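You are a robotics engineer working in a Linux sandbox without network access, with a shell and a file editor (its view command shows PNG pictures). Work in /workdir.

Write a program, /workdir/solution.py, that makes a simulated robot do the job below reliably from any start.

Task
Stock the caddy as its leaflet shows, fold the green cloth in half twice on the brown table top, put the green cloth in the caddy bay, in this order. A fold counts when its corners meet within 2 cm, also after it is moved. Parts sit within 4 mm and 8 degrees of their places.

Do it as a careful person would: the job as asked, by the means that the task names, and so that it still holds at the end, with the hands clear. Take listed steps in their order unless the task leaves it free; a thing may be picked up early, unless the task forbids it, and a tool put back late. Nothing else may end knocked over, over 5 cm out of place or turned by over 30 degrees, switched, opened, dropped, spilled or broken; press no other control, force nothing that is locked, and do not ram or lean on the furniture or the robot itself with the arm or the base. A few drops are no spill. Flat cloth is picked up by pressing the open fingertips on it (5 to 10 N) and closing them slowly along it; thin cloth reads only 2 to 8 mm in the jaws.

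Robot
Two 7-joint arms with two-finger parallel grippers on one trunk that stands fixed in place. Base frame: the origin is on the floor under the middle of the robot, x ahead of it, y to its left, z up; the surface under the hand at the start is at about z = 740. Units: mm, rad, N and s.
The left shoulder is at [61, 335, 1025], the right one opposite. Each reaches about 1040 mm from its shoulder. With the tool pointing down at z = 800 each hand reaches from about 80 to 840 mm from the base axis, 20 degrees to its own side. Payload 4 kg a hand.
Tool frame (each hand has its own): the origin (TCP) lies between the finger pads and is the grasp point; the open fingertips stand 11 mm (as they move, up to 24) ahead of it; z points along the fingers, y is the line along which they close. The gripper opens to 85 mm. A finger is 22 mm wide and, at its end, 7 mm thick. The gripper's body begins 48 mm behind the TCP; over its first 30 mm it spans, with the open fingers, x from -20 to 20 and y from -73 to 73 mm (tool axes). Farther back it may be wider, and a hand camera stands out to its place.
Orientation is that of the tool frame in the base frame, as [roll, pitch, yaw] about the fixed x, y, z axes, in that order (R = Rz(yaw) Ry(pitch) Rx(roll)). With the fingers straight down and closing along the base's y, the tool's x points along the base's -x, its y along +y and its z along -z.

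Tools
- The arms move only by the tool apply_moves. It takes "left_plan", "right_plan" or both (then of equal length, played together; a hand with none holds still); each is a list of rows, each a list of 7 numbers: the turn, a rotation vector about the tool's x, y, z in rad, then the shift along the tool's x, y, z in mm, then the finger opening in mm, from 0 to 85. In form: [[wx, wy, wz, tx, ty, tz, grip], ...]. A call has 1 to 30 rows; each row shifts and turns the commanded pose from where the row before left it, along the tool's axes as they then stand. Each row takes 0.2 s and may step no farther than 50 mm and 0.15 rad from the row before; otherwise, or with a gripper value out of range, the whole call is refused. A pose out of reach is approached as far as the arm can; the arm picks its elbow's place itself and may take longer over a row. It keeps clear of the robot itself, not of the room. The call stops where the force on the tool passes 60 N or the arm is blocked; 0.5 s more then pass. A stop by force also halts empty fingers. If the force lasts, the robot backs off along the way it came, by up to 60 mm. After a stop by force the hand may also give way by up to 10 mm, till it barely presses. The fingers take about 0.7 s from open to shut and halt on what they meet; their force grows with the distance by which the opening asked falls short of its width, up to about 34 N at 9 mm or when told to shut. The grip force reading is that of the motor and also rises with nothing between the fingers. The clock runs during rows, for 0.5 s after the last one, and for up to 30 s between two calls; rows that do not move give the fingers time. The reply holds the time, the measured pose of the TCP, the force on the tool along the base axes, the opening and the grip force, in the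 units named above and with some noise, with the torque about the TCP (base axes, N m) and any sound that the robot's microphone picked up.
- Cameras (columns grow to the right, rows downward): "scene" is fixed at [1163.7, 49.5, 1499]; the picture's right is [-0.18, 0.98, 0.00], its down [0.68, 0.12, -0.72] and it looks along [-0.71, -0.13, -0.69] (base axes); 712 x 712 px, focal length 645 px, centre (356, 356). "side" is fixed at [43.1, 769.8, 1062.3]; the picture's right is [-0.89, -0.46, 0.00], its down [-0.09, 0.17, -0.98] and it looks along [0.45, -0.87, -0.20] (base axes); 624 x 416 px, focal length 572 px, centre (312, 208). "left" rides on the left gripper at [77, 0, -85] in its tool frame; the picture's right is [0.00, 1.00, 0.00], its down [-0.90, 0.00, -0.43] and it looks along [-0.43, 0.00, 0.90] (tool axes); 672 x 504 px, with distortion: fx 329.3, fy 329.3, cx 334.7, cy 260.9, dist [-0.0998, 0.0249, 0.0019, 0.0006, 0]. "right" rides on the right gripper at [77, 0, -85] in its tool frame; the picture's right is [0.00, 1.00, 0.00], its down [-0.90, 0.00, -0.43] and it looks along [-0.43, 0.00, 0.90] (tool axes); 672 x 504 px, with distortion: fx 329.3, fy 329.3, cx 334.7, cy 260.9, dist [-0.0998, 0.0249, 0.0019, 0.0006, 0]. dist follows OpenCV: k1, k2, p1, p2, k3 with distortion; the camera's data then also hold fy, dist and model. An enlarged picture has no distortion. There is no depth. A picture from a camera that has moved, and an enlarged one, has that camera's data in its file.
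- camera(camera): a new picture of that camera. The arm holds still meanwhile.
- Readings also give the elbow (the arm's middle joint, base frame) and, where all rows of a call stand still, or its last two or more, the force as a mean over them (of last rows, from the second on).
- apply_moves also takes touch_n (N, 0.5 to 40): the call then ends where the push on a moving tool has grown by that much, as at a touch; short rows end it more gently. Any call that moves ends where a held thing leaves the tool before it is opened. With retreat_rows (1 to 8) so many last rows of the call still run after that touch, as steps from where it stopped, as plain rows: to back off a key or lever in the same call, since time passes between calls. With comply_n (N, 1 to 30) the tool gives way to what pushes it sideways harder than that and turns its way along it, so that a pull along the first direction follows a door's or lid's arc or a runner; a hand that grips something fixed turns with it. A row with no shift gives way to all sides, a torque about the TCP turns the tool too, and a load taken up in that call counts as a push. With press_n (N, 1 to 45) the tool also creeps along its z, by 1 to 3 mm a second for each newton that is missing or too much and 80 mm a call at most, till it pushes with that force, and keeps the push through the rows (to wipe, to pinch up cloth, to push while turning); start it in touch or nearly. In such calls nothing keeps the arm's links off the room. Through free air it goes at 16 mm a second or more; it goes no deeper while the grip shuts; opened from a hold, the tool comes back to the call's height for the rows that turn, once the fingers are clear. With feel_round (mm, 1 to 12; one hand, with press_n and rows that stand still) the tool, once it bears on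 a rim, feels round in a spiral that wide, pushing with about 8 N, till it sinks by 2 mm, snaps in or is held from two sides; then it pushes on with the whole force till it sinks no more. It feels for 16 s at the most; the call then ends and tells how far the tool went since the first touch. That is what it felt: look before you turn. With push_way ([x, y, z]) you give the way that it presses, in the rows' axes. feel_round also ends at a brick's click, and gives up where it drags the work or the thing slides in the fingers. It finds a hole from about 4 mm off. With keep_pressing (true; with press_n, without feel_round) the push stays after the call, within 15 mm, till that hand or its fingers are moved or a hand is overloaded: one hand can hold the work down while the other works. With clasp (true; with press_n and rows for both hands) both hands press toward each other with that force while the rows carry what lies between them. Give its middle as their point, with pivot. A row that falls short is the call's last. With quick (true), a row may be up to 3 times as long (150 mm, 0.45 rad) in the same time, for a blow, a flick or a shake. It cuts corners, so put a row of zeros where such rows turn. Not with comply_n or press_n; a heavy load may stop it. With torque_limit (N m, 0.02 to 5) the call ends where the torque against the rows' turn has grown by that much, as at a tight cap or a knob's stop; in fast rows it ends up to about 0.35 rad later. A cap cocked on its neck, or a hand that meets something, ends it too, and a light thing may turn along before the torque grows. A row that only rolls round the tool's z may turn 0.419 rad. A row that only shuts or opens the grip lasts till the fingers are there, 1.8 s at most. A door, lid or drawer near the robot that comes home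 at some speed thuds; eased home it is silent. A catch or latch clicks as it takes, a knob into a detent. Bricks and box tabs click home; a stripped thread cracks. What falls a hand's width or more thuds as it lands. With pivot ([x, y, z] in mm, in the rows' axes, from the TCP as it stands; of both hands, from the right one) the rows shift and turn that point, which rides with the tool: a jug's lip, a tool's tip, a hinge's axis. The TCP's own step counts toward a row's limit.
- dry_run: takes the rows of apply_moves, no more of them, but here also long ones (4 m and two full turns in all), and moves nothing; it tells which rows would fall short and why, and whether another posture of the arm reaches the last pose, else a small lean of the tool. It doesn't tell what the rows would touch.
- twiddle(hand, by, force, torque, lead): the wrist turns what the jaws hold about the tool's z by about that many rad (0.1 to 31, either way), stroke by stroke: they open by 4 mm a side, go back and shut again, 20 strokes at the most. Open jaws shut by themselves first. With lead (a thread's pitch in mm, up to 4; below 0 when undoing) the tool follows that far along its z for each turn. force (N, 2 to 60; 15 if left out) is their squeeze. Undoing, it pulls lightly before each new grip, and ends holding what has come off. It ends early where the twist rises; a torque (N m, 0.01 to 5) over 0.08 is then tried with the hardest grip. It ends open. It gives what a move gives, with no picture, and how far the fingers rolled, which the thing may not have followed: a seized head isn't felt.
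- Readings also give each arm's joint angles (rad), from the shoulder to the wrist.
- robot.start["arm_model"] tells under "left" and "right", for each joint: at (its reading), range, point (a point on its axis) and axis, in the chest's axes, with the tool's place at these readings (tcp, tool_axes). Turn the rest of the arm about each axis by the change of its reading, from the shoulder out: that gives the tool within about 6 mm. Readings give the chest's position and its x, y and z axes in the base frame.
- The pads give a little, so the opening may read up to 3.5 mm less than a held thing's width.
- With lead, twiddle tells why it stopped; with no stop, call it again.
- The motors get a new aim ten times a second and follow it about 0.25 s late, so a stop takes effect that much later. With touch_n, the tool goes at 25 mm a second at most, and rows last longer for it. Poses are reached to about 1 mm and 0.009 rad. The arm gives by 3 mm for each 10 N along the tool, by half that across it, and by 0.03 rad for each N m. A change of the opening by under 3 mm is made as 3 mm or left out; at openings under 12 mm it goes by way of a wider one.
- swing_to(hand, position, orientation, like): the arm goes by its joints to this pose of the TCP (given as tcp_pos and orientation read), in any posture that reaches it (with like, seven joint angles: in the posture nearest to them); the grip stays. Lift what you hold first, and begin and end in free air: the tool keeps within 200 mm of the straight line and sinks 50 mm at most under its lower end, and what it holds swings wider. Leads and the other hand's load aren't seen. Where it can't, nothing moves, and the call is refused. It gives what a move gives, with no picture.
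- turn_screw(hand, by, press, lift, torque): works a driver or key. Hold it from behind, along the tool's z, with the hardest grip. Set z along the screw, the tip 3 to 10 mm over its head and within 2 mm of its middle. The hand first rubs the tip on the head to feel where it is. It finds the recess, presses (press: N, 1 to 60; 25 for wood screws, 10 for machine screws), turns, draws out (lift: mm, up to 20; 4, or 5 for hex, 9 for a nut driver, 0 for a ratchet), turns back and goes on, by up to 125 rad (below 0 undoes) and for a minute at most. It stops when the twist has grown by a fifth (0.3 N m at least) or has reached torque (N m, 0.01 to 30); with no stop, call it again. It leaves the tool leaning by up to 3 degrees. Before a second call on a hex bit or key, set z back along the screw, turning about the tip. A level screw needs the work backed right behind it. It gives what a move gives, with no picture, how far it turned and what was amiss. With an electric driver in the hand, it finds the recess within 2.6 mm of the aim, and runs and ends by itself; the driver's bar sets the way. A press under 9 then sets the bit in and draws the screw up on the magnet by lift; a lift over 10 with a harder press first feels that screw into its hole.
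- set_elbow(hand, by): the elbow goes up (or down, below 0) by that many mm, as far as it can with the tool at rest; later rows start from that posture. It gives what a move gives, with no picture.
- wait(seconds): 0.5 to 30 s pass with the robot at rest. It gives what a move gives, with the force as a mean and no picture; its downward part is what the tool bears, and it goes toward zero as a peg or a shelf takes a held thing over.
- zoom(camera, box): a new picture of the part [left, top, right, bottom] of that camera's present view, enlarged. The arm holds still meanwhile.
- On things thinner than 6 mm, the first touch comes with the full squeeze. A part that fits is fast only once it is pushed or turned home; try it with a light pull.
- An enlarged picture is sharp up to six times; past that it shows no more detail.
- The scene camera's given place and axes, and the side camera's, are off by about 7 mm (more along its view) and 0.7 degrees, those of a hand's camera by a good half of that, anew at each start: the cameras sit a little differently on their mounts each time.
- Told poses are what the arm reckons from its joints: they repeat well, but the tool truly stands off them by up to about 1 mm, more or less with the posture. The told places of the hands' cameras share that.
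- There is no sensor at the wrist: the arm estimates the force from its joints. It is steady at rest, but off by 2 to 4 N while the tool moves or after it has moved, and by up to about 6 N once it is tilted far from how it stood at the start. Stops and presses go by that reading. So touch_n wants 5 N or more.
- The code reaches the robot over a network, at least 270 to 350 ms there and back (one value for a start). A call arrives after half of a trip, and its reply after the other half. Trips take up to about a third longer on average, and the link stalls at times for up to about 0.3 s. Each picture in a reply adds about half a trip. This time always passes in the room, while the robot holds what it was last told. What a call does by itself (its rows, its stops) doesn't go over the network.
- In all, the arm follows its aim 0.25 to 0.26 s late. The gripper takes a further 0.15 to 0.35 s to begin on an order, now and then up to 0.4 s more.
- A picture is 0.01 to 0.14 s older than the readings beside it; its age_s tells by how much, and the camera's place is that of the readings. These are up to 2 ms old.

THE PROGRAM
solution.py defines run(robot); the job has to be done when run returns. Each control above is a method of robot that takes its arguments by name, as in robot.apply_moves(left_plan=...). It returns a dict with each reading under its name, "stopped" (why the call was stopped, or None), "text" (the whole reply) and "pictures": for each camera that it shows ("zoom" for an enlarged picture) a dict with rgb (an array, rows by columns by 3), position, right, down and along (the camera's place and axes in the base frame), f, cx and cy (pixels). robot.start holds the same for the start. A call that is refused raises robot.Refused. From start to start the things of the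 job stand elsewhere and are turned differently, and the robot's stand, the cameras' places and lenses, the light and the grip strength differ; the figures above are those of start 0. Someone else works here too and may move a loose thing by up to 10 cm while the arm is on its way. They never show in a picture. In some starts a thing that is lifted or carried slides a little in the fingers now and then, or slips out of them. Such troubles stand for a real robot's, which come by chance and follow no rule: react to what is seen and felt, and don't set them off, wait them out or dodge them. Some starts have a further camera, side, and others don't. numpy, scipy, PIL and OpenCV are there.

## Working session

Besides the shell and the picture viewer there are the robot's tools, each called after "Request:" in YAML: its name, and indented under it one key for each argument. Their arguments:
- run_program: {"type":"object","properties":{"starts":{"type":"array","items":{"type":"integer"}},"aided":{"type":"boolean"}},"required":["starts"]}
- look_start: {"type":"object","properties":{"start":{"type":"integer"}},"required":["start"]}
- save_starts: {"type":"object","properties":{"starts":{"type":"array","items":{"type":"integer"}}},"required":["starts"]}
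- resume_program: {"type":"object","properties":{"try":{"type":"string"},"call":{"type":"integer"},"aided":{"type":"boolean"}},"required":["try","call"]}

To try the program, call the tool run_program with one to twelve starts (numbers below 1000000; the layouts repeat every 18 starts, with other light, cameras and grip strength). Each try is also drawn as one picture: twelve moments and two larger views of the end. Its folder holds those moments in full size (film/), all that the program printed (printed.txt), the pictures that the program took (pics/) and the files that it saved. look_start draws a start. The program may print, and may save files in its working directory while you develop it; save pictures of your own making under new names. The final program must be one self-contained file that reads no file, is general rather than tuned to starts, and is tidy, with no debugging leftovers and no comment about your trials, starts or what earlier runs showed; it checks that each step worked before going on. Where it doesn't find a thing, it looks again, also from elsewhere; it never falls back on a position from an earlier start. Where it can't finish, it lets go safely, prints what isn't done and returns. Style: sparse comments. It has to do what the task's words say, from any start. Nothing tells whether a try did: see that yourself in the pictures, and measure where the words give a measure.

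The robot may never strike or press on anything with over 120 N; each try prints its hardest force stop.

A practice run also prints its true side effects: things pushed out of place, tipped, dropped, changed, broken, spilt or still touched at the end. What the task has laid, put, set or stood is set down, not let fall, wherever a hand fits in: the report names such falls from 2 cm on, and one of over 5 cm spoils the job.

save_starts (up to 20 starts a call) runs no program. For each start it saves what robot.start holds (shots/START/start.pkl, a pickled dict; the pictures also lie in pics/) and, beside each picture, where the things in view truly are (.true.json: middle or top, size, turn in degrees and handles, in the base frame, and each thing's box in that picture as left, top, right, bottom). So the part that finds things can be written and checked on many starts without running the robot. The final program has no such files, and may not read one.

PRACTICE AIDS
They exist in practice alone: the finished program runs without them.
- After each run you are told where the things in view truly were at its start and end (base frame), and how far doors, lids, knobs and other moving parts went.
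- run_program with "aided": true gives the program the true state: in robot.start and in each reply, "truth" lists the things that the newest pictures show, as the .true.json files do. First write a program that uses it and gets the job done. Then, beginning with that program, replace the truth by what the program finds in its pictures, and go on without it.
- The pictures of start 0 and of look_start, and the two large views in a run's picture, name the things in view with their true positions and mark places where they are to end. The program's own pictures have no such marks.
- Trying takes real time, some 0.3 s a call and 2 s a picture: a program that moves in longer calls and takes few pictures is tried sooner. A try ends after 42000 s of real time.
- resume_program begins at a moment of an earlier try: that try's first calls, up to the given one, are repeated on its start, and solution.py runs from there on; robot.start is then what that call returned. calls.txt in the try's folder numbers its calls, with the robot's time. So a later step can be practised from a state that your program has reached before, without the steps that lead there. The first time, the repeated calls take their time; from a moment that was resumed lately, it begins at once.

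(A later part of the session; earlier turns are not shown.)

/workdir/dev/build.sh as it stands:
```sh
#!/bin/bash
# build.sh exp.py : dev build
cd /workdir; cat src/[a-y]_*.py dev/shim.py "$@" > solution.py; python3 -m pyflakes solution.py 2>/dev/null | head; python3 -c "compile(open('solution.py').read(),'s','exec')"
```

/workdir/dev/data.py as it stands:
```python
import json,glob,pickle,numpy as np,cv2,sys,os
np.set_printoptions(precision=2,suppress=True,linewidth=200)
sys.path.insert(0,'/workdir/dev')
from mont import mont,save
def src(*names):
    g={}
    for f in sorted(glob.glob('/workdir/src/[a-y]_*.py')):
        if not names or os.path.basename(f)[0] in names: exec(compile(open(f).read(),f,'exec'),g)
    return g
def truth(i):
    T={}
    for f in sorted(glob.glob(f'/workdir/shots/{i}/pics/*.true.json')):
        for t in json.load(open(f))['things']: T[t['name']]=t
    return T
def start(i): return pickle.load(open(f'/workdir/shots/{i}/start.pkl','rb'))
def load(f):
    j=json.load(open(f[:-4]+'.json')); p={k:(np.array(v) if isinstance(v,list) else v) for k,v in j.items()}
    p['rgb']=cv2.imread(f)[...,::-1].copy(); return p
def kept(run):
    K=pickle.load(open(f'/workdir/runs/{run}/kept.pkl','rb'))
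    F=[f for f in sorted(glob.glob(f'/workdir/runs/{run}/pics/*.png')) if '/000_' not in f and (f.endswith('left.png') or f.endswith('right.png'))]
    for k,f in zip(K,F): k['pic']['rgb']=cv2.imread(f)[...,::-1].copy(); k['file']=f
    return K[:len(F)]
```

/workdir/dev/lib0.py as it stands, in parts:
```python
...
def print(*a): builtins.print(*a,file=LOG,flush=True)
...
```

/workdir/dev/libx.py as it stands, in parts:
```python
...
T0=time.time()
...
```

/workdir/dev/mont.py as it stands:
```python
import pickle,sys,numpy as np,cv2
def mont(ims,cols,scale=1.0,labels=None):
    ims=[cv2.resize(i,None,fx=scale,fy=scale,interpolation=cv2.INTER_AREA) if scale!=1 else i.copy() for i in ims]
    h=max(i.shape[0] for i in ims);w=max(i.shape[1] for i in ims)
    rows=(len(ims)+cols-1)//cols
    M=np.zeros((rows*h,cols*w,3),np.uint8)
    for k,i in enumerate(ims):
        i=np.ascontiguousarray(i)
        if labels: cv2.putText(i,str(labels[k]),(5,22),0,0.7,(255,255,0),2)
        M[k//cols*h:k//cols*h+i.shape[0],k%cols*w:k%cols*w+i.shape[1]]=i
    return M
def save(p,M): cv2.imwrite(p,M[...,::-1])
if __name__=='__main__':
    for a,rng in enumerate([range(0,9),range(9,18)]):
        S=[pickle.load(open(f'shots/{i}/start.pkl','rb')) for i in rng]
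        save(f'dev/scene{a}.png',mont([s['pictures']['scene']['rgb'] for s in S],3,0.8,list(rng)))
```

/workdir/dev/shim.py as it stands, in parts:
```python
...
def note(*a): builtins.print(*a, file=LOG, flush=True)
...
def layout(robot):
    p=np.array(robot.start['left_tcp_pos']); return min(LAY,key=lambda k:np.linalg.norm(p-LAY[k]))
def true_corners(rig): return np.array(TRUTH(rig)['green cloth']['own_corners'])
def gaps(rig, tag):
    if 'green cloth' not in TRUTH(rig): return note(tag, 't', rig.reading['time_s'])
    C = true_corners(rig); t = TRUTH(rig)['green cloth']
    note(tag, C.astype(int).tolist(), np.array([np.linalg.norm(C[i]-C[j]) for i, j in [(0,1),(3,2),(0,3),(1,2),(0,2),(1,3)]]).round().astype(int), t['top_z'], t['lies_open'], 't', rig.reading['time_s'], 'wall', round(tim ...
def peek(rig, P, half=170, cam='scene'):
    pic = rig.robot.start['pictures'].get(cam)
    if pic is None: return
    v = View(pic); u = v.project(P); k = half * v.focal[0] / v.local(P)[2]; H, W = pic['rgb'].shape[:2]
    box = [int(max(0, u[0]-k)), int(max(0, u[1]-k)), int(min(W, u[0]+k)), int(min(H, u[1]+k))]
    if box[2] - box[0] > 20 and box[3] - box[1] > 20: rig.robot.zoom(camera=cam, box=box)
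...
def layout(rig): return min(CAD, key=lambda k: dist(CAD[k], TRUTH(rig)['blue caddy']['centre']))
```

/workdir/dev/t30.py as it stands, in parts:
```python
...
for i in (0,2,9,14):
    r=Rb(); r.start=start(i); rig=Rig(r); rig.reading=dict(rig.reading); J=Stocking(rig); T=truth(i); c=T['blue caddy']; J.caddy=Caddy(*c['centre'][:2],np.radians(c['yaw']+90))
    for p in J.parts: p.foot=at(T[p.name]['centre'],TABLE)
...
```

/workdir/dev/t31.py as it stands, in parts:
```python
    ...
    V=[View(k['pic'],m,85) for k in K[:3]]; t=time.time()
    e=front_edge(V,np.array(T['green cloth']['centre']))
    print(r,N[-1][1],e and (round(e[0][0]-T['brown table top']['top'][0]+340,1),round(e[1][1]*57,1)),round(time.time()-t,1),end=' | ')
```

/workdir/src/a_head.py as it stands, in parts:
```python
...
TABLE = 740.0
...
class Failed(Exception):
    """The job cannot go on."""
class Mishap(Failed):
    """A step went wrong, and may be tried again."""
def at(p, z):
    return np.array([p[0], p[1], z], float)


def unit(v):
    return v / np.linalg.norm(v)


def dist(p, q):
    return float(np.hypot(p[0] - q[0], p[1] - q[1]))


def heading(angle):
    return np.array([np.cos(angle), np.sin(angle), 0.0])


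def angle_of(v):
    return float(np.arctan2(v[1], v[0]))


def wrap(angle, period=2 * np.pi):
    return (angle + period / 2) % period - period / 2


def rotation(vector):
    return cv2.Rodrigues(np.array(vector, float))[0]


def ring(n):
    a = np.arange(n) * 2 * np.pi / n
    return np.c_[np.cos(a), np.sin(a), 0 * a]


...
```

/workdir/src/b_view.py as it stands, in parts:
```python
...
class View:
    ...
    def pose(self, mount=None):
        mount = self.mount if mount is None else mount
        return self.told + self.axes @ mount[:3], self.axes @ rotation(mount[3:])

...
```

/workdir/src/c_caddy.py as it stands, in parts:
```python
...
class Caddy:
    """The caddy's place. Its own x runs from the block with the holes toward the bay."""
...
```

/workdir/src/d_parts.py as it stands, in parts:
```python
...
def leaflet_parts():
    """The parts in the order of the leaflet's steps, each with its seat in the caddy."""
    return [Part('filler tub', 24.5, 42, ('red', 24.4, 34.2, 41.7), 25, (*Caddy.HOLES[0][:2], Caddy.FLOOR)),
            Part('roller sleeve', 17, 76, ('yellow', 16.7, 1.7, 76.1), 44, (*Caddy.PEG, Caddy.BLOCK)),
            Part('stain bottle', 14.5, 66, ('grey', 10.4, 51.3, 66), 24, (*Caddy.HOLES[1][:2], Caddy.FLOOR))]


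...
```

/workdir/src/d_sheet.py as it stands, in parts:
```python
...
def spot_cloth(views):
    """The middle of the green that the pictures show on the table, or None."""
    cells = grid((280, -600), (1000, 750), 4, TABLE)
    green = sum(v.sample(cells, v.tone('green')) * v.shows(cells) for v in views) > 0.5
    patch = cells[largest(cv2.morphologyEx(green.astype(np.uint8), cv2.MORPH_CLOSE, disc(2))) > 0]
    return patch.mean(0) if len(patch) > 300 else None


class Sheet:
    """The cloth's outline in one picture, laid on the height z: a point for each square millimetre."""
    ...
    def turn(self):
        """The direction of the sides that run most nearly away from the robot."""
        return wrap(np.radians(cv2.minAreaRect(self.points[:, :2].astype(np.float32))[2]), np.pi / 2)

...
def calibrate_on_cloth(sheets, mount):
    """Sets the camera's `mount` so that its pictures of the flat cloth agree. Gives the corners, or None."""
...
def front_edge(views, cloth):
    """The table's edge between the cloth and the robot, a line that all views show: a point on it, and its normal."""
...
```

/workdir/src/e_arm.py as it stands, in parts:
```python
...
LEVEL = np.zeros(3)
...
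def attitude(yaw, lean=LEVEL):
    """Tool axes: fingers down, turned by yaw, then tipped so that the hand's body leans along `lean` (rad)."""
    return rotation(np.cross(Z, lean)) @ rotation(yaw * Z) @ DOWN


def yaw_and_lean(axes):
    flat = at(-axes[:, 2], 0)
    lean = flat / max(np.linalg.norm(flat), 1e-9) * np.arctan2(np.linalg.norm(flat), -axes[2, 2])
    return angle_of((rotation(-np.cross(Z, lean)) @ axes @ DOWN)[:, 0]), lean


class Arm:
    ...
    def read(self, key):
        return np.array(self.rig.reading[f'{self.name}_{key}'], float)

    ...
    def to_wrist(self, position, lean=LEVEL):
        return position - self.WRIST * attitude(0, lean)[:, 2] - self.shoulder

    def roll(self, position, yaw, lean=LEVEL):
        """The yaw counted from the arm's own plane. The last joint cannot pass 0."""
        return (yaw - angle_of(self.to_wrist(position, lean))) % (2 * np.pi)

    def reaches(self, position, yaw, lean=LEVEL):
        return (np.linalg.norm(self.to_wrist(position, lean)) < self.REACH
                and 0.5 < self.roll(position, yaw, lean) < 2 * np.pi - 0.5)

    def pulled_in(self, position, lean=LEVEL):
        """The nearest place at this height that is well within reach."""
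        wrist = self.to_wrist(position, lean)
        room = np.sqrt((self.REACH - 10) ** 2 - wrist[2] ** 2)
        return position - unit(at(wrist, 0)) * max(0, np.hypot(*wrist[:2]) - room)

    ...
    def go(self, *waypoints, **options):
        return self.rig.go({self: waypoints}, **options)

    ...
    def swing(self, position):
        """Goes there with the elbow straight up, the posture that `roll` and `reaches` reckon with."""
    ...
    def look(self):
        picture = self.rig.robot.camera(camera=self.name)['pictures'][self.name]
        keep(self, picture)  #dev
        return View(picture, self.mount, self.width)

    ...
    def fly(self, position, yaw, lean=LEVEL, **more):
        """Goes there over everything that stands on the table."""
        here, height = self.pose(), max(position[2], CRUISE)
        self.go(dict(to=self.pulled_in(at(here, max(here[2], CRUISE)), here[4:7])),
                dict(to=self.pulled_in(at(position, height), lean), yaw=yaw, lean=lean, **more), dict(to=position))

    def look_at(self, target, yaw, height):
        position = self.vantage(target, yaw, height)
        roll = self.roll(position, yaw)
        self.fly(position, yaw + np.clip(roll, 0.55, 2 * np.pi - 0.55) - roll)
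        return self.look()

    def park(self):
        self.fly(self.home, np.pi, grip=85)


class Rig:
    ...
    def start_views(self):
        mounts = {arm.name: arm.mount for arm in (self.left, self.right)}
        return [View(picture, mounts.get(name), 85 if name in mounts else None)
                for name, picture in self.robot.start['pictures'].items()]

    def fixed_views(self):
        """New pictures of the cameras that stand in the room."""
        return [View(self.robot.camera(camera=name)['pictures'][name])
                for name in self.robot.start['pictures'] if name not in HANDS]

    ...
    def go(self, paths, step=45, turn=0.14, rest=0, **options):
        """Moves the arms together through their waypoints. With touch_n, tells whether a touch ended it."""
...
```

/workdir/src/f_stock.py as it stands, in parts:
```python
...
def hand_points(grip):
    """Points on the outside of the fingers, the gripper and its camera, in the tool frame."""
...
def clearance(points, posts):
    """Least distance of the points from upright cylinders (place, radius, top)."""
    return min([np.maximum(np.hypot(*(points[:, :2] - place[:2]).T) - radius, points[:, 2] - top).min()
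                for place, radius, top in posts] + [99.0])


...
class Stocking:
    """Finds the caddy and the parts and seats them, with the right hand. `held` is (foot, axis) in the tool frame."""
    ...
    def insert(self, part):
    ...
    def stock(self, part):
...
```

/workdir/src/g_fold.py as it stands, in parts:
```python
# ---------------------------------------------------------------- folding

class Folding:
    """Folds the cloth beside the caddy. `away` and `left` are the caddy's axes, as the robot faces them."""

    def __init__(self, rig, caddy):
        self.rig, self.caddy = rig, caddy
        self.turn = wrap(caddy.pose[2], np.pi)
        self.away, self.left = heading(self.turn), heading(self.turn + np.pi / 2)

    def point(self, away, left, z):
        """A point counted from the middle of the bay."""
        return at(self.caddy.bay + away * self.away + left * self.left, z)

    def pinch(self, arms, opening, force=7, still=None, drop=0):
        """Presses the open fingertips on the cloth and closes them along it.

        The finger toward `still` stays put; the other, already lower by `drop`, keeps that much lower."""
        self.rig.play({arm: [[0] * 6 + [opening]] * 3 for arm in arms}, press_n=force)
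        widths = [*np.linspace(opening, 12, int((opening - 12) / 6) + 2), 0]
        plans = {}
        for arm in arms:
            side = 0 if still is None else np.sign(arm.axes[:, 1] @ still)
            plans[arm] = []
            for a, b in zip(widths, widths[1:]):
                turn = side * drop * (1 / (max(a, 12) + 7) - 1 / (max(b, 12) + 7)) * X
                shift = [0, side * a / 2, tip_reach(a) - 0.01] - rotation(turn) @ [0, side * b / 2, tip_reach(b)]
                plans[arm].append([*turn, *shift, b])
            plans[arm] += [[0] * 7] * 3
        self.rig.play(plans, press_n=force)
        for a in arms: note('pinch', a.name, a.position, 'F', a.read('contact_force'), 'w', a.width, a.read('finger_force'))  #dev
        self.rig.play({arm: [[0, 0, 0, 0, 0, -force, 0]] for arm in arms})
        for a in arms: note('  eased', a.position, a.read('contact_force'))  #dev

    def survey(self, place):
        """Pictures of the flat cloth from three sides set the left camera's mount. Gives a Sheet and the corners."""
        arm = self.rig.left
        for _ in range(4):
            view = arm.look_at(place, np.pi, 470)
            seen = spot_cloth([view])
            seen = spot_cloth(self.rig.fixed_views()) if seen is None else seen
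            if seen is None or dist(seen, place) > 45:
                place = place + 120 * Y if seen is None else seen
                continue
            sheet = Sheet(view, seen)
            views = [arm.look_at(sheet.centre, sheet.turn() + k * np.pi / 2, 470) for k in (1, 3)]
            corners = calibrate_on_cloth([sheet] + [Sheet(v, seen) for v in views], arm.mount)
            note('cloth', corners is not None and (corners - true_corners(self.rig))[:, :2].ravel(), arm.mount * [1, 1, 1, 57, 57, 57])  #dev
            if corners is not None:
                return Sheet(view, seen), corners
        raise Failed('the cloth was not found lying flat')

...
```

```bash
cd /workdir; cp src/g_fold.py dev/g_fold_017.py
python3 - <<'E'
s=open('src/g_fold.py').read()
pinch=s[s.index('    def pinch('):s.index('    def survey(')]
new='''# ---------------------------------------------------------------- folding

class Folding:
    """Folds the cloth with its free edges toward the table's front edge, and stows it.

    `away` and `left` are the table's axes; `origin` lies on the front edge, in line with the caddy's left side."""

    def __init__(self, rig, caddy):
        self.rig, self.caddy = rig, caddy
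        self.origin, self.away, self.left, self.turn = None, X, Y, 0.0

    def point(self, away, left, z):
        return at(self.origin + away * self.away + left * self.left, z)

    def own(self, points):
        return (points - self.origin) @ rotation(self.turn * Z)

''' + pinch + '''    def note_edge(self, point, normal):
        self.away, self.left, self.turn = normal, np.cross(Z, normal), angle_of(normal)
        corners = [self.caddy.point(*np.multiply(Caddy.HALF, s), 0) for s in product((-1, 1), repeat=2)]
        self.origin = at(point, 0) + self.left * max((corner - point) @ self.left for corner in corners)

    def survey(self, place):
        """Pictures of the flat cloth from three sides set the left camera's mount. Gives a Sheet and the corners."""
        arm = self.rig.left
        for _ in range(4):
            view = arm.look_at(place, np.pi, 470)
            seen = spot_cloth([view])
            seen = spot_cloth(self.rig.fixed_views()) if seen is None else seen
            if seen is None or dist(seen, place) > 45:
                place = place + 120 * Y if seen is None else seen
                continue
            sheet = Sheet(view, seen)
            views = [arm.look_at(sheet.centre, sheet.turn() + k * np.pi / 2, 470) for k in (1, 3)]
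            corners = calibrate_on_cloth([sheet] + [Sheet(v, seen) for v in views], arm.mount)
            note('cloth', corners is not None and (corners - true_corners(self.rig))[:, :2].ravel(), arm.mount * [1, 1, 1, 57, 57, 57])  #dev
            edge = front_edge([view, *views], seen)
            if corners is not None and edge:
                self.note_edge(*edge)
                return Sheet(view, seen), corners
        raise Failed('the cloth was not found lying flat')

    def first_fold(self, sheet, corners):
        """Both hands pinch the middle line, lift it till the halves hang together and lay them away from the robot."""
        rig, left, right = self.rig, self.rig.left, self.rig.right
        across, sides = unit(corners[2:].mean(0) - corners[:2].mean(0)), {left: 1, right: -1}
        grips = {arm: sheet.edge(corners.mean(0), s * across) - 32 * s * across for arm, s in sides.items()}
        crease, half = self.point(212, 250, 0), dist(*grips.values()) / 2
        out = next((out for out in np.arange(0, 0.6, 0.1) if right.reaches(at(grips[right], 800), -np.pi / 2, -out * across)
                    and right.reaches(at(crease - half * self.left, 800), -np.pi / 2, 0.25 * self.away - out * self.left)), 0.6)
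        outs = {left: 0, right: -out}
        note('plan', out, crease)  #dev
        for arm in sides:
            lean = outs[arm] * across
            arm.fly(arm.pulled_in(at(grips[arm], 860) + 100 * lean, lean), angle_of(-across), lean, grip=45)
        if not all(sheet.unmoved(arm.look(), grips[arm]) for arm in sides):
            raise Mishap('the cloth is not where it was')
        rig.go({arm: [dict(tip=at(grips[arm], z + 11 * abs(outs[arm]))) for z in (770, 745)] for arm in sides})
        self.pinch(sides, 45)
        rig.go({arm: [dict(by=28 * Z)] for arm in sides}, step=25)

        def lay(short, z):
            return {arm: dict(tip=at(crease - short * self.away + s * (half - 11 * abs(outs[arm])) * self.left, z),
                              yaw=self.turn - np.pi / 2, lean=outs[arm] * self.left + 0.25 * self.away)
                    for arm, s in sides.items()}

        path = [lay(*p) for p in ((215, 900), (215, 890), (170, 868), (135, 852), (66, 793), (0, 744))]
        rig.go({arm: [poses[arm] for poses in path] for arm in sides}, step=20)
        rig.go({arm: [dict(grip=25)] for arm in sides})
        rig.go({arm: [dict(by=35 * Z + 12 * self.away), dict(by=60 * Z - 25 * self.away)] for arm in sides}, step=35)
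        gaps(rig, 'fold1')  #dev
        right.park()
        return crease - 76 * self.away

    def measure(self, arm, place, height):
        """The folded cloth's outline and corners, from above."""
        for _ in range(3):
            sheet = Sheet(arm.look_at(place, self.turn + np.pi, height), place, TABLE + 4)
            corners = sheet.corners(self.turn)
            if np.isfinite(corners).all():
                return sheet, corners
            place, height = sheet.centre, height + 40
        raise Mishap('the cloth is partly hidden')

    def second_fold(self, place, inset=41, back=62):
        """The left hand takes both layers at the strip's right end and turns them over onto the left end."""
        arm, opening = self.rig.left, inset + 21
        arm.go(dict(grip=85))
        sheet, corners = self.measure(arm, place, 320)
        note('strip', sheet.area, (corners - true_corners(self.rig)[[0, 0, 2, 2]])[:, :2].ravel())  #dev
        across = unit(corners[3] - corners[0])
        inward = np.cross(across, Z)
        middle = (corners[0] + corners[3]) / 2 + back * inward
        held = sheet.edge(middle, -across) + inset * across
        flap, start = dist(held, middle), held - opening / 2 * across
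        note('  flap', flap)  #dev
        arm.fly(at(start, 830), angle_of(-inward), grip=opening)
        arm.go(dict(tip=at(start, 749), lean=-0.04 * across))
        self.pinch([arm], opening, 10, across)
        gaps(self.rig, 'pinched')  #dev
        arc = ((-0.9, 27, -0.05), (-0.55, 82, 0), (-0.15, 118, 0), (0.15, 118, 0.24), (0.6, 75, 0.48), (0.92, 27, 0.6),
               (1, 14, 0.6))
        arm.go(*[dict(tip=at(middle + s * flap * across, 743 + z), lean=tilt * across) for s, z, tilt in arc], step=20)
        arm.go(dict(grip=20))
        arm.go(dict(by=35 * across + 15 * Z), dict(by=10 * across + 100 * Z), step=15)
        gaps(self.rig, 'fold2')  #dev
        stroke = [dict(tip=at(corners[3] + 45 * inward - short * across, TABLE + z))
                  for short, z in ((100, 50), (100, 18), (95, 13), (16, 13), (14, 45))]
        arm.go(dict(stroke[0], yaw=angle_of(-across), lean=LEVEL, grip=42), stroke[1], step=30)
        arm.go(*stroke[2:], step=12)
        gaps(self.rig, 'smooth')  #dev
        arm.go(dict(by=40 * Z), dict(by=10 * Z, grip=85))
        return corners[3] + 76 * inward - 91 * across

    def push_to_edge(self, sheet, overhang=27):
        """Shoves the pile by its first crease till its free edges stand out over the table's edge."""
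        arm = self.rig.left
        crease = np.mean([sheet.edge(sheet.centre + s * 46 * self.left, self.away) for s in (-1, 1)], 0)
        way = self.own(sheet.edge(sheet.centre, -self.away))[0] + overhang
        note('  push', way, 'crease', crease)  #dev
        arm.go(dict(to=at(crease + 28 * self.away, 830), yaw=self.turn + np.pi, grip=85))
        arm.go(dict(tip=at(crease + 28 * self.away, 743.5)))
        arm.go(dict(by=-(way + 17) * self.away), dict(by=14 * self.away), dict(by=50 * Z), step=12)
        gaps(self.rig, 'pushed')  #dev
        return sheet.centre - way * self.away

    def stow(self, place, aside=0, lay=0, last=0):
        """The right hand takes all four free edges, lets the pile hang, turns it along the bay and lays it in."""
        rig, arm = self.rig, self.rig.right
        sheet = Sheet(arm.look_at(place - 40 * self.away, self.turn - np.pi / 2, 280), place, TABLE + 4)
        side = self.own(sheet.centre)[1] + aside
        length = self.own(sheet.edge(self.point(60, side, TABLE + 4), self.away))[0]
        note('  pile', sheet.area, self.own(sheet.centre), 'length', length, 'overhang', self.own(sheet.edge(sheet.centre, -self.away))[0], 'true', self.own(true_corners(rig))[:, 0])  #dev
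        skew = np.arcsin(max(self.point(0, side, 0)[1] - 140, 0) / 334)

        def hold(tip, tilt, turn=self.turn):
            axes = rotation(turn * Z) @ rotation(-tilt * Y) @ rotation(skew * X) @ attitude(-np.pi / 2)
            return dict(zip(('yaw', 'lean'), yaw_and_lean(axes)), tip=tip)

        grasp, out = self.point(-1 - 10 * skew, side, 746), heading(self.turn + np.pi) * 0.89 + 0.45 * Z
        arm.go(dict(hold(grasp + 40 * out + 90 * Z, 0.3), grip=60), hold(grasp + 50 * out + 40 * Z, 0.7),
               hold(grasp + 50 * out, 1.1))
        arm.look()  #dev
        arm.go(hold(grasp + 5 * out, 1.1), step=15)
        gaps(rig, 'around'); arm.look()  #dev
        arm.go(dict(grip=30), dict(grip=18), dict(grip=0), rest=4)
        note('  jaws', arm.width, arm.read('finger_force'), arm.read('contact_force'), arm.position + 24 * arm.axes[:, 2] - grasp, arm.read('joint angles'))  #dev
        gaps(rig, 'clamped'); arm.look()  #dev
        arm.go(*[hold(self.point(length * (1 - np.cos(a)) * 0.9, side, 746 + (length + 5) * np.sin(a)), min(1.65 - a, 1.1))
                 for a in np.linspace(0.2, 1.5, 6)], step=20)
        along = wrap(self.caddy.pose[2], np.pi)
        across = heading(along + np.pi / 2)

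        def over_bay(left, z, tilt):
            return hold(self.caddy.bay + aside * heading(along) + left * across + z * Z, tilt, along - np.pi / 2)

        top = length + 55
        start, entry = self.point(0.85 * length, side, 746 + top), over_bay(170, top, 0.1)['tip']
        arm.go(hold(start, 0.1), step=20, rest=3)
        gaps(rig, 'hung'); peek(rig, start - 60 * Z, 170)  #dev
        arm.go(*[hold(start + s * (entry - start), 0.1, self.turn + s * (along - np.pi / 2 - self.turn)) for s in (0.33, 0.67, 1)],
               over_bay((-55, -122)[lay], top, 0.1), step=25, turn=0.1, rest=3)
        gaps(rig, 'over'); note('  own', ((true_corners(rig) - self.caddy.bay) @ rotation(along * Z)).ravel(), arm.width)  #dev
        end = ((length - 80, 12, 0.55), (length - 84, 29, 0.9))[last]
        path = (((-55, length + 12, 0.1), (-84, length + 8, 0.1), (-75, 0.95 * length, 0.2), (-50, 0.85 * length, 0.3),
                 (-15, 0.67 * length, 0.45), (end[0] - 25, 0.42 * length, end[2]), end),
                ((-122, length + 2, 0.1), (-90, 0.93 * length, 0.25), (-50, 0.75 * length, 0.45), (0, 0.5 * length, end[2]),
                 (end[0] + 6, 32, end[2]), end))[lay]
        arm.go(*[over_bay(*p) for p in path], step=15)
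        gaps(rig, 'laid'); peek(rig, self.caddy.bay, 170); note('  force', arm.read('contact_force'))  #dev
        arm.go(dict(grip=22), rest=2)
        arm.go(dict(by=-35 * arm.axes[:, 2]), dict(by=20 * across + 70 * Z), step=12)
        gaps(rig, 'bay')  #dev
'''
open('src/g_fold.py','w').write(new)
E
cat > dev/x7.py <<'E'
LAYS = [0, 1, 2, 4, 5, 6, 8, 9, 11, 13, 14, 15]
def run(robot):
    rig = Rig(robot); L, R = rig.left, rig.right
    k = layout(rig); n = LAYS.index(k)
    f2 = (41, 47, 53)[n % 3]
    st = ((0, 20)[n // 3 % 2], n // 6, n % 2)
    note('VAR', k, f2, st)
    try:
        place = spot_cloth(rig.start_views())
        L.swing(L.home)
        job = Stocking(rig); job.survey()
        for p in job.parts: job.stock(p)
        note('stocked t', rig.reading['time_s'], 'wall', round(time.time() - T0))
        R.park()
        job = Folding(rig, job.caddy)
        place = job.first_fold(*job.survey(place))
        place = job.second_fold(place, f2)
        sheet, C = job.measure(L, place, 300); note('pile', sheet.area, C[:, :2].ravel())
        place = job.push_to_edge(sheet)
        L.park()
        job.stow(place, *st)
        R.go(dict(grip=85)); sheet, C = job.measure(R, job.caddy.bay, 300); note('inbay', sheet.area, job.caddy.own(C)[:, :2].ravel())
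    except Exception as e:
        import traceback; note('ERR', repr(e), traceback.format_exc()); rig.fixed_views()
E
cat > dev/t29.py <<'E'
# kinematic mock of the cloth part: checks reach and hand-hand distance for all layouts
import sys; sys.path.insert(0,'dev')
from data import *
g=src(); notes=[]; g.update(note=lambda *a:notes.append(a),gaps=lambda *a:None,peek=lambda *a:None,true_corners=lambda r:np.zeros((4,3))); globals().update(g)
class Rb: pass
def mock(rig,stat,cad):
    def play(plans,**o):
        for k in range(len(next(iter(plans.values())))):
            for arm,rows in plans.items():
                r=np.array(rows[k]); A=arm.axes; p=arm.position+A@r[3:6]; A=A@rotation(r[:3]); arm.grip=r[6]
                assert np.linalg.norm(r[:3])<0.15 and np.linalg.norm(r[3:6])<50,r
                rig.reading[f'{arm.name}_tcp_pos']=p; rig.reading[f'{arm.name}_orientation']=Rotation.from_matrix(A).as_euler('xyz')
                yaw,lean=yaw_and_lean(A); stat[arm.name]=max(stat.get(arm.name,0),np.linalg.norm(arm.to_wrist(p,lean)))
                stat['near']=min(stat.get('near',999),np.linalg.norm(arm.to_wrist(p,lean)))
                stat['roll']=min(stat.get('roll',9),np.pi-abs(arm.roll(p,yaw,lean)-np.pi))
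            pts=[a.position+np.r_[hand_points(a.grip),[(*q[:2],z) for q in 46*ring(12) for z in range(-140,-330,-30)]]@a.axes.T for a in (rig.left,rig.right)]
            stat['gap']=min(stat.get('gap',999),np.linalg.norm(pts[0][:,None]-pts[1],axis=-1).min())
            P=np.r_[pts[0],pts[1]]; stat['parts']=min(stat.get('parts',999),clearance(P,stat['posts']))
            own=cad.own(P); outside=(abs(own[:,:2])-Caddy.HALF).max(1); inside=np.min([own[:,0]-Caddy.BAY[0],Caddy.BAY[1]-own[:,0],Caddy.BAY[2]-abs(own[:,1])],0)
            stat['wall']=min(stat.get('wall',99),np.max([outside,inside,own[:,2]-770],0).min())
    rig.play=play
class S:
    area=0
    def __init__(s,C): s.C=np.array(C,float); s.centre=s.C.mean(0)
    def edge(s,o,w):
        P=s.C[:,:2].astype(np.float32); t=0
        while cv2.pointPolygonTest(P,tuple((o+t*w)[:2]),False)>0: t+=1
        return o+t*w
    def unmoved(s,*a): return True
    def corners(s,t): return s.C
for i in range(18):
    r=Rb(); r.start=start(i); rig=Rig(r); rig.reading=dict(rig.reading); T=truth(i); c=T['blue caddy']; cad=Caddy(*c['centre'][:2],np.radians(c['yaw']+90))
    J=Folding(rig,cad); C=np.array(T['green cloth']['own_corners']); L,R=rig.left,rig.right
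    J.note_edge(np.array([T['brown table top']['top'][0]-350,0,740]),X)
    for a in (L,R): rig.reading[f'{a.name}_tcp_pos']=a.home; rig.reading[f'{a.name}_orientation']=Rotation.from_matrix(attitude(np.pi)).as_euler('xyz'); a.look=lambda:None
    rect=lambda a,b,c,d:[J.point(a,c,744),J.point(b,c,744),J.point(b,d,744),J.point(a,d,744)]
    out=[]
    def phase(f):
        stat=dict(posts=[(cad.point(*p.seat),p.radius,p.seat[2]+p.height) for p in leaflet_parts()]); mock(rig,stat,cad); v=f(); del stat['posts']
        out.append(' '.join(f'{k[0]}{round(float(v),1 if k=="roll" else None)}' for k,v in stat.items())); return v
    notes.clear(); J.pinch=lambda arms,*a:[a.go(dict(grip=0)) for a in arms]
    p=phase(lambda:J.first_fold(S(C),C))
    g['Sheet']=lambda *a:S(rect(60,212,68,432)); p=phase(lambda:J.second_fold(p))
    def push():
        s=J.measure(L,p,300)[0]; q=J.push_to_edge(s); L.park(); return q
    g['Sheet']=lambda *a:S(rect(60,212,250,432)); p=phase(push)
    g['Sheet']=lambda *a:S(rect(-27,125,250,432)); phase(lambda:J.stow(p,20,i%2,i//2%2))
    print(i,'out',round(notes[0][1],1),' | '.join(out))
E
python3 dev/t29.py
```

```text
0 out 0.0 l598 n422 r1.2 g162 p81 w69 r627 | l634 n393 r1.1 g223 p28 w25 | l560 n434 r1.2 g468 p99 w99 | r645 n419 r2.5 g170 p99 w8
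1 out 0.3 l683 n466 r1.5 g182 p82 w53 r721 | l675 n480 r1.4 g351 p55 w32 | l629 n465 r1.5 g586 p99 w99 | r706 n440 r2.4 g110 p77 w2
2 out 0.0 l603 n428 r1.1 g160 p99 w70 r614 | l649 n390 r1.0 g202 p99 w25 | l567 n439 r1.2 g447 p99 w99 | r622 n413 r2.5 g188 p45 w5
3 out 0.0 l638 n450 r1.4 g162 p98 w72 r690 | l631 n435 r1.2 g292 p99 w46 | l590 n456 r1.4 g531 p99 w99 | r655 n428 r2.4 g132 p64 w3
4 out 0.0 l612 n431 r1.1 g162 p99 w69 r604 | l673 n391 r1.0 g172 p40 w25 | l580 n440 r1.1 g415 p99 w99 | r599 n411 r2.5 g218 p99 w8
5 out 0.0 l634 n445 r1.5 g162 p80 w73 r712 | l628 n431 r1.3 g329 p28 w25 | l582 n459 r1.5 g571 p99 w99 | r675 n432 r2.4 g106 p80 w2
6 out 0.0 l604 n431 r1.1 g162 p98 w69 r610 | l657 n389 r1.0 g191 p61 w39 | l570 n438 r1.2 g435 p99 w99 | r613 n412 r2.5 g199 p99 w5
7 out 0.0 l586 n402 r1.4 g162 p84 w69 r662 | l581 n383 r1.3 g308 p30 w25 | l537 n419 r1.5 g555 p99 w99 | r642 n422 r2.5 g109 p84 w1
8 out 0.0 l604 n430 r1.1 g162 p85 w69 r613 | l652 n391 r1.0 g199 p28 w25 | l569 n440 r1.2 g443 p99 w99 | r630 n413 r2.5 g191 p99 w8
9 out 0.0 l647 n462 r1.2 g160 p81 w69 r672 | l670 n441 r1.1 g230 p28 w25 | l607 n453 r1.3 g467 p99 w99 | r683 n431 r2.4 g178 p99 w8
10 out 0.0 l599 n423 r1.2 g162 p87 w69 r625 | l639 n391 r1.0 g216 p28 w25 | l562 n435 r1.2 g461 p99 w99 | r654 n418 r2.5 g175 p99 w5
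11 out 0.0 l608 n433 r1.1 g161 p91 w69 r605 | l668 n388 r1.0 g175 p28 w25 | l576 n438 r1.1 g418 p99 w99 | r629 n411 r2.5 g215 p99 w5
12 out 0.0 l598 n421 r1.2 g160 p81 w71 r634 | l634 n393 r1.1 g224 p28 w25 | l560 n434 r1.2 g468 p99 w99 | r667 n418 r2.5 g169 p99 w8
13 out 0.0 l656 n459 r1.1 g162 p83 w70 r652 | l699 n439 r1.0 g191 p28 w25 | l621 n451 r1.2 g425 p99 w99 | r667 n425 r2.4 g217 p99 w8
14 out 0.1 l689 n464 r1.4 g171 p74 w65 r724 | l681 n486 r1.2 g296 p28 w25 | l641 n463 r1.4 g526 p99 w99 | r735 n442 r2.4 g160 p97 w3
15 out 0.0 l589 n408 r1.3 g162 p99 w69 r661 | l596 n387 r1.2 g277 p99 w25 | l544 n423 r1.4 g523 p99 w99 | r630 n421 r2.5 g130 p64 w3
16 out 0.0 l641 n457 r1.3 g160 p91 w75 r682 | l651 n440 r1.1 g257 p35 w25 | l598 n454 r1.3 g495 p99 w99 | r660 n432 r2.4 g157 p99 w7
17 out 0.0 l612 n430 r1.1 g162 p92 w69 r603 | l675 n390 r0.9 g169 p28 w25 | l581 n439 r1.1 g412 p99 w99 | r607 n411 r2.5 g221 p99 w8
```

```bash
cd /workdir; dev/build.sh dev/x7.py
```

```text
(no output)
```

Request:
run_program:
  starts: [126,127,128,130,131,132,134,135,137,139,140,141]
  aided: true

```text
start 126: the program ran to its end; ended at 382 s after 184 calls; force stops 0; side effects: none; picture: runs/020_start126/film.png
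truly, at the start (base frame, mm): blue caddy middle [570.0, -308.0, 773.0], turned -90.0 degrees; filler tub middle [717.0, -26.0, 761.0], turned 116.0 degrees; roller sleeve middle [703.0, -115.0, 778.0], turned -26.0 degrees; stain bottle middle [401.0, -156.0, 773.0], turned 150.0 degrees; green cloth middle [547.0, 122.0, 741.0], its own corners [[386.0, -67.0, 741.0], [691.0, -67.0, 741.0], [699.0, 298.0, 741.0], [394.0, 298.0, 741.0]], 100% lying open; brown table top top [680.0, 225.0, 740.0], turned -90.0 degrees; caddy bay top [605.0, -308.0, 746.0], turned -90.0 degrees; white mailer right inner wall middle [490.0, 387.0, 741.0], turned to 0.0 degrees (shut 90.0, open 0.0); white mailer right wall top middle [490.0, 419.0, 741.0], turned to 0.0 degrees (shut 90.0, open 0.0); white mailer right outer wall middle [490.0, 452.0, 741.0], turned to -0.0 degrees (shut 90.0, open 0.0); white mailer right back ear middle [574.0, 460.0, 741.0], turned to 0.0 degrees (shut 90.0, open 0.0); white mailer right front ear middle [405.0, 460.0, 741.0], turned to -0.0 degrees (shut 90.0, open 0.0); white mailer right lid wing middle [661.0, 472.0, 741.0], turned to 0.0 degrees (shut 90.0, open 0.0)
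truly, at the end (base frame, mm): blue caddy middle [571.0, -305.0, 773.0], turned -89.0 degrees; filler tub middle [443.0, -248.0, 767.0], turned -5.0 degrees; roller sleeve middle [444.0, -314.0, 800.0], turned -100.0 degrees; stain bottle middle [444.0, -370.0, 779.0], turned 10.0 degrees; green cloth middle [606.0, -298.0, 755.0], its own corners [[696.0, -230.0, 747.0], [679.0, -237.0, 752.0], [598.0, -224.0, 747.0], [654.0, -217.0, 747.0]], 25% lying open; brown table top top [680.0, 225.0, 740.0], turned -90.0 degrees; caddy bay top [606.0, -305.0, 746.0], turned -89.0 degrees; white mailer right front ear middle [405.0, 460.0, 741.0], turned to -0.0 degrees (shut 90.0, open 0.0); white mailer front wall middle [404.0, 570.0, 741.0], turned to 0.0 degrees (shut 90.0, open 0.0); white mailer right outer wall middle [490.0, 452.0, 741.0], turned to -0.0 degrees (shut 90.0, open 0.0); white mailer right wall top middle [490.0, 419.0, 741.0], turned to 0.0 degrees (shut 90.0, open 0.0); white mailer middle [490.0, 570.0, 741.0], turned -90.0 degrees; white mailer right inner wall middle [490.0, 387.0, 741.0], turned to 0.0 degrees (shut 90.0, open 0.0); white mailer right back ear middle [574.0, 460.0, 741.0], turned to 0.0 degrees (shut 90.0, open 0.0); white mailer left front ear middle [405.0, 680.0, 741.0], turned to -0.0 degrees (shut 90.0, open 0.0); white mailer back wall middle [576.0, 570.0, 741.0], turned to -0.0 degrees (shut 90.0, open 0.0)
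truly, parts that move: white mailer right inner wall turns from 90 (shut) to 0 (open) degrees: 0 at the start, 0 to 0 on the way, 0 at the end; white mailer right wall top turns from 90 (shut) to 0 (open) degrees: 0 at the start, 0 to 0 on the way, 0 at the end; white mailer right outer wall turns from 90 (shut) to 0 (open) degrees: -0 at the start, -0 to -0 on the way, -0 at the end; white mailer right back ear turns from 90 (shut) to 0 (open) degrees: 0 at the start, 0 to 0 on the way, 0 at the end; white mailer right front ear turns from 90 (shut) to 0 (open) degrees: -0 at the start, -0 to -0 on the way, -0 at the end; white mailer right lid wing turns from 90 (shut) to 0 (open) degrees: 0 at the start, 0 to 0 on the way, 0 at the end; white mailer front wall turns from 90 (shut) to 0 (open) degrees: 0 at the start, 0 to 0 on the way, 0 at the end; white mailer left front ear turns from 90 (shut) to 0 (open) degrees: -0 at the start, -0 to -0 on the way, -0 at the end

start 127: the program ran to its end; ended at 251 s after 113 calls; force stops 0; side effects: none; picture: runs/020_start127/film.png
truly, at the start (base frame, mm): blue caddy middle [617.0, -213.0, 773.0], turned -86.0 degrees; filler tub middle [536.0, -36.0, 761.0], turned -29.0 degrees; roller sleeve middle [692.0, -16.0, 778.0], turned 94.0 degrees; stain bottle middle [608.0, -17.0, 773.0], turned 150.0 degrees; green cloth middle [673.0, 227.0, 742.0], its own corners [[555.0, 15.0, 741.0], [810.0, 69.0, 741.0], [796.0, 418.0, 742.0], [495.0, 375.0, 741.0]], 99% lying open; brown table top top [780.0, 325.0, 740.0], turned -90.0 degrees; caddy bay top [652.0, -211.0, 746.0], turned -86.0 degrees
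truly, at the end (base frame, mm): blue caddy middle [617.0, -213.0, 773.0], turned -86.0 degrees; filler tub middle [486.0, -162.0, 767.0], turned -79.0 degrees; roller sleeve middle [491.0, -228.0, 800.0], turned 68.0 degrees; stain bottle middle [494.0, -284.0, 779.0], turned -146.0 degrees; green cloth middle [657.0, -213.0, 760.0], its own corners [[744.0, -149.0, 747.0], [736.0, -151.0, 749.0], [625.0, -148.0, 747.0], [718.0, -131.0, 747.0]], 24% lying open; brown table top top [780.0, 325.0, 740.0], turned -90.0 degrees; caddy bay top [652.0, -211.0, 746.0], turned -86.0 degrees; white mailer right front ear middle [505.0, 560.0, 741.0], turned to -0.0 degrees (shut 90.0, open 0.0); leaflet middle [915.0, -95.0, 873.0], turned -89.0 degrees; white mailer right inner wall middle [590.0, 487.0, 741.0], turned to 0.0 degrees (shut 90.0, open 0.0); white mailer right wall top middle [590.0, 519.0, 741.0], turned to 0.0 degrees (shut 90.0, open 0.0); white mailer right outer wall middle [590.0, 552.0, 741.0], turned to -0.0 degrees (shut 90.0, open 0.0); white mailer front wall middle [504.0, 670.0, 741.0], turned to 0.0 degrees (shut 90.0, open 0.0); white mailer middle [590.0, 670.0, 741.0], turned -90.0 degrees; white mailer right back ear middle [674.0, 560.0, 741.0], turned to 0.0 degrees (shut 90.0, open 0.0); white mailer left front ear middle [505.0, 780.0, 741.0], turned to -0.0 degrees (shut 90.0, open 0.0)
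truly, parts that move: white mailer right front ear turns from 90 (shut) to 0 (open) degrees: -0 at the start, -0 to -0 on the way, -0 at the end; white mailer right inner wall turns from 90 (shut) to 0 (open) degrees: 0 at the start, 0 to 0 on the way, 0 at the end; white mailer right wall top turns from 90 (shut) to 0 (open) degrees: 0 at the start, 0 to 0 on the way, 0 at the end; white mailer right outer wall turns from 90 (shut) to 0 (open) degrees: -0 at the start, -0 to -0 on the way, -0 at the end; white mailer front wall turns from 90 (shut) to 0 (open) degrees: 0 at the start, 0 to 0 on the way, 0 at the end; white mailer right back ear turns from 90 (shut) to 0 (open) degrees: 0 at the start, 0 to 0 on the way, 0 at the end; white mailer left front ear turns from 90 (shut) to 0 (open) degrees: -0 at the start, -0 to -0 on the way, -0 at the end; white mailer back wall turns from 90 (shut) to 0 (open) degrees: -0 at the start, -0 to -0 on the way, -0 at the end

start 128: the program ran to its end; ended at 282 s after 125 calls; force stops 0; side effects: none; picture: runs/020_start128/film.png
truly, at the start (base frame, mm): blue caddy middle [559.0, -338.0, 773.0], turned 87.0 degrees; filler tub middle [486.0, -115.0, 761.0], turned -24.0 degrees; roller sleeve middle [725.0, -141.0, 778.0], turned 81.0 degrees; stain bottle middle [561.0, -146.0, 773.0], turned -150.0 degrees; green cloth middle [531.0, 128.0, 741.0], its own corners [[332.0, -22.0, 741.0], [630.0, -87.0, 741.0], [716.0, 267.0, 741.0], [418.0, 332.0, 741.0]], 100% lying open; brown table top top [680.0, 225.0, 740.0], turned -90.0 degrees; caddy bay top [524.0, -336.0, 746.0], turned 87.0 degrees; white mailer right inner wall middle [490.0, 387.0, 741.0], turned to 0.0 degrees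 (shut 90.0, open 0.0); white mailer right wall top middle [490.0, 419.0, 741.0], turned to 0.0 degrees (shut 90.0, open 0.0)
truly, at the end (base frame, mm): blue caddy middle [557.0, -344.0, 773.0], turned 80.0 degrees; filler tub middle [673.0, -424.0, 767.0], turned 87.0 degrees; roller sleeve middle [684.0, -359.0, 800.0], turned 132.0 degrees; stain bottle middle [693.0, -303.0, 779.0], turned 88.0 degrees; green cloth middle [491.0, -342.0, 759.0], its own corners [[524.0, -216.0, 785.0], [500.0, -351.0, 750.0], [580.0, -358.0, 749.0], [530.0, -276.0, 750.0]], 22% lying open; brown table top top [680.0, 225.0, 740.0], turned -90.0 degrees; caddy bay top [523.0, -338.0, 746.0], turned 80.0 degrees; white mailer right front ear middle [405.0, 460.0, 741.0], turned to -0.0 degrees (shut 90.0, open 0.0); white mailer front wall middle [404.0, 570.0, 741.0], turned to 0.0 degrees (shut 90.0, open 0.0); white mailer right outer wall middle [490.0, 452.0, 741.0], turned to -0.0 degrees (shut 90.0, open 0.0); white mailer right wall top middle [490.0, 419.0, 741.0], turned to 0.0 degrees (shut 90.0, open 0.0); white mailer middle [490.0, 570.0, 741.0], turned -90.0 degrees; white mailer right inner wall middle [490.0, 387.0, 741.0], turned to 0.0 degrees (shut 90.0, open 0.0); white mailer right back ear middle [574.0, 460.0, 741.0], turned to 0.0 degrees (shut 90.0, open 0.0); white mailer back wall middle [576.0, 570.0, 741.0], turned to -0.0 degrees (shut 90.0, open 0.0); white mailer left outer wall middle [490.0, 688.0, 741.0], turned to -0.0 degrees (shut 90.0, open 0.0)
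truly, parts that move: white mailer right inner wall turns from 90 (shut) to 0 (open) degrees: 0 at the start, 0 to 0 on the way, 0 at the end; white mailer right wall top turns from 90 (shut) to 0 (open) degrees: 0 at the start, 0 to 0 on the way, 0 at the end; white mailer right front ear turns from 90 (shut) to 0 (open) degrees: -0 at the start, -0 to -0 on the way, -0 at the end; white mailer front wall turns from 90 (shut) to 0 (open) degrees: 0 at the start, 0 to 0 on the way, 0 at the end; white mailer right outer wall turns from 90 (shut) to 0 (open) degrees: -0 at the start, -0 to -0 on the way, -0 at the end; white mailer right back ear turns from 90 (shut) to 0 (open) degrees: 0 at the start, 0 to 0 on the way, 0 at the end; white mailer back wall turns from 90 (shut) to 0 (open) degrees: -0 at the start, -0 to -0 on the way, -0 at the end; white mailer left outer wall turns from 90 (shut) to 0 (open) degrees: -0 at the start, -0 to -0 on the way, -0 at the end

start 130: the program ran to its end; ended at 254 s after 117 calls; force stops 0; side effects: none; picture: runs/020_start130/film.png
truly, at the start (base frame, mm): blue caddy middle [513.0, -364.0, 773.0], turned -91.0 degrees; filler tub middle [706.0, -125.0, 761.0], turned 80.0 degrees; roller sleeve middle [653.0, -205.0, 778.0], turned -27.0 degrees; stain bottle middle [496.0, -170.0, 773.0], turned 81.0 degrees; green cloth middle [586.0, 98.0, 741.0], its own corners [[415.0, -83.0, 741.0], [719.0, -98.0, 741.0], [746.0, 266.0, 741.0], [441.0, 281.0, 741.0]], 100% lying open; brown table top top [680.0, 175.0, 740.0], turned -90.0 degrees; caddy bay top [548.0, -364.0, 746.0], turned -91.0 degrees; white mailer right inner wall middle [490.0, 337.0, 741.0], turned to 0.0 degrees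 (shut 90.0, open 0.0); white mailer right wall top middle [490.0, 369.0, 741.0], turned to 0.0 degrees (shut 90.0, open 0.0); white mailer right outer wall middle [490.0, 402.0, 741.0], turned to -0.0 degrees (shut 90.0, open 0.0); white mailer right back ear middle [575.0, 410.0, 741.0], turned to 0.0 degrees (shut 90.0, open 0.0); leaflet middle [877.0, -108.0, 873.0], turned -96.0 degrees; white mailer right front ear middle [405.0, 410.0, 741.0], turned to -0.0 degrees (shut 90.0, open 0.0); white mailer right lid wing middle [661.0, 422.0, 741.0], turned to 0.0 degrees (shut 90.0, open 0.0)
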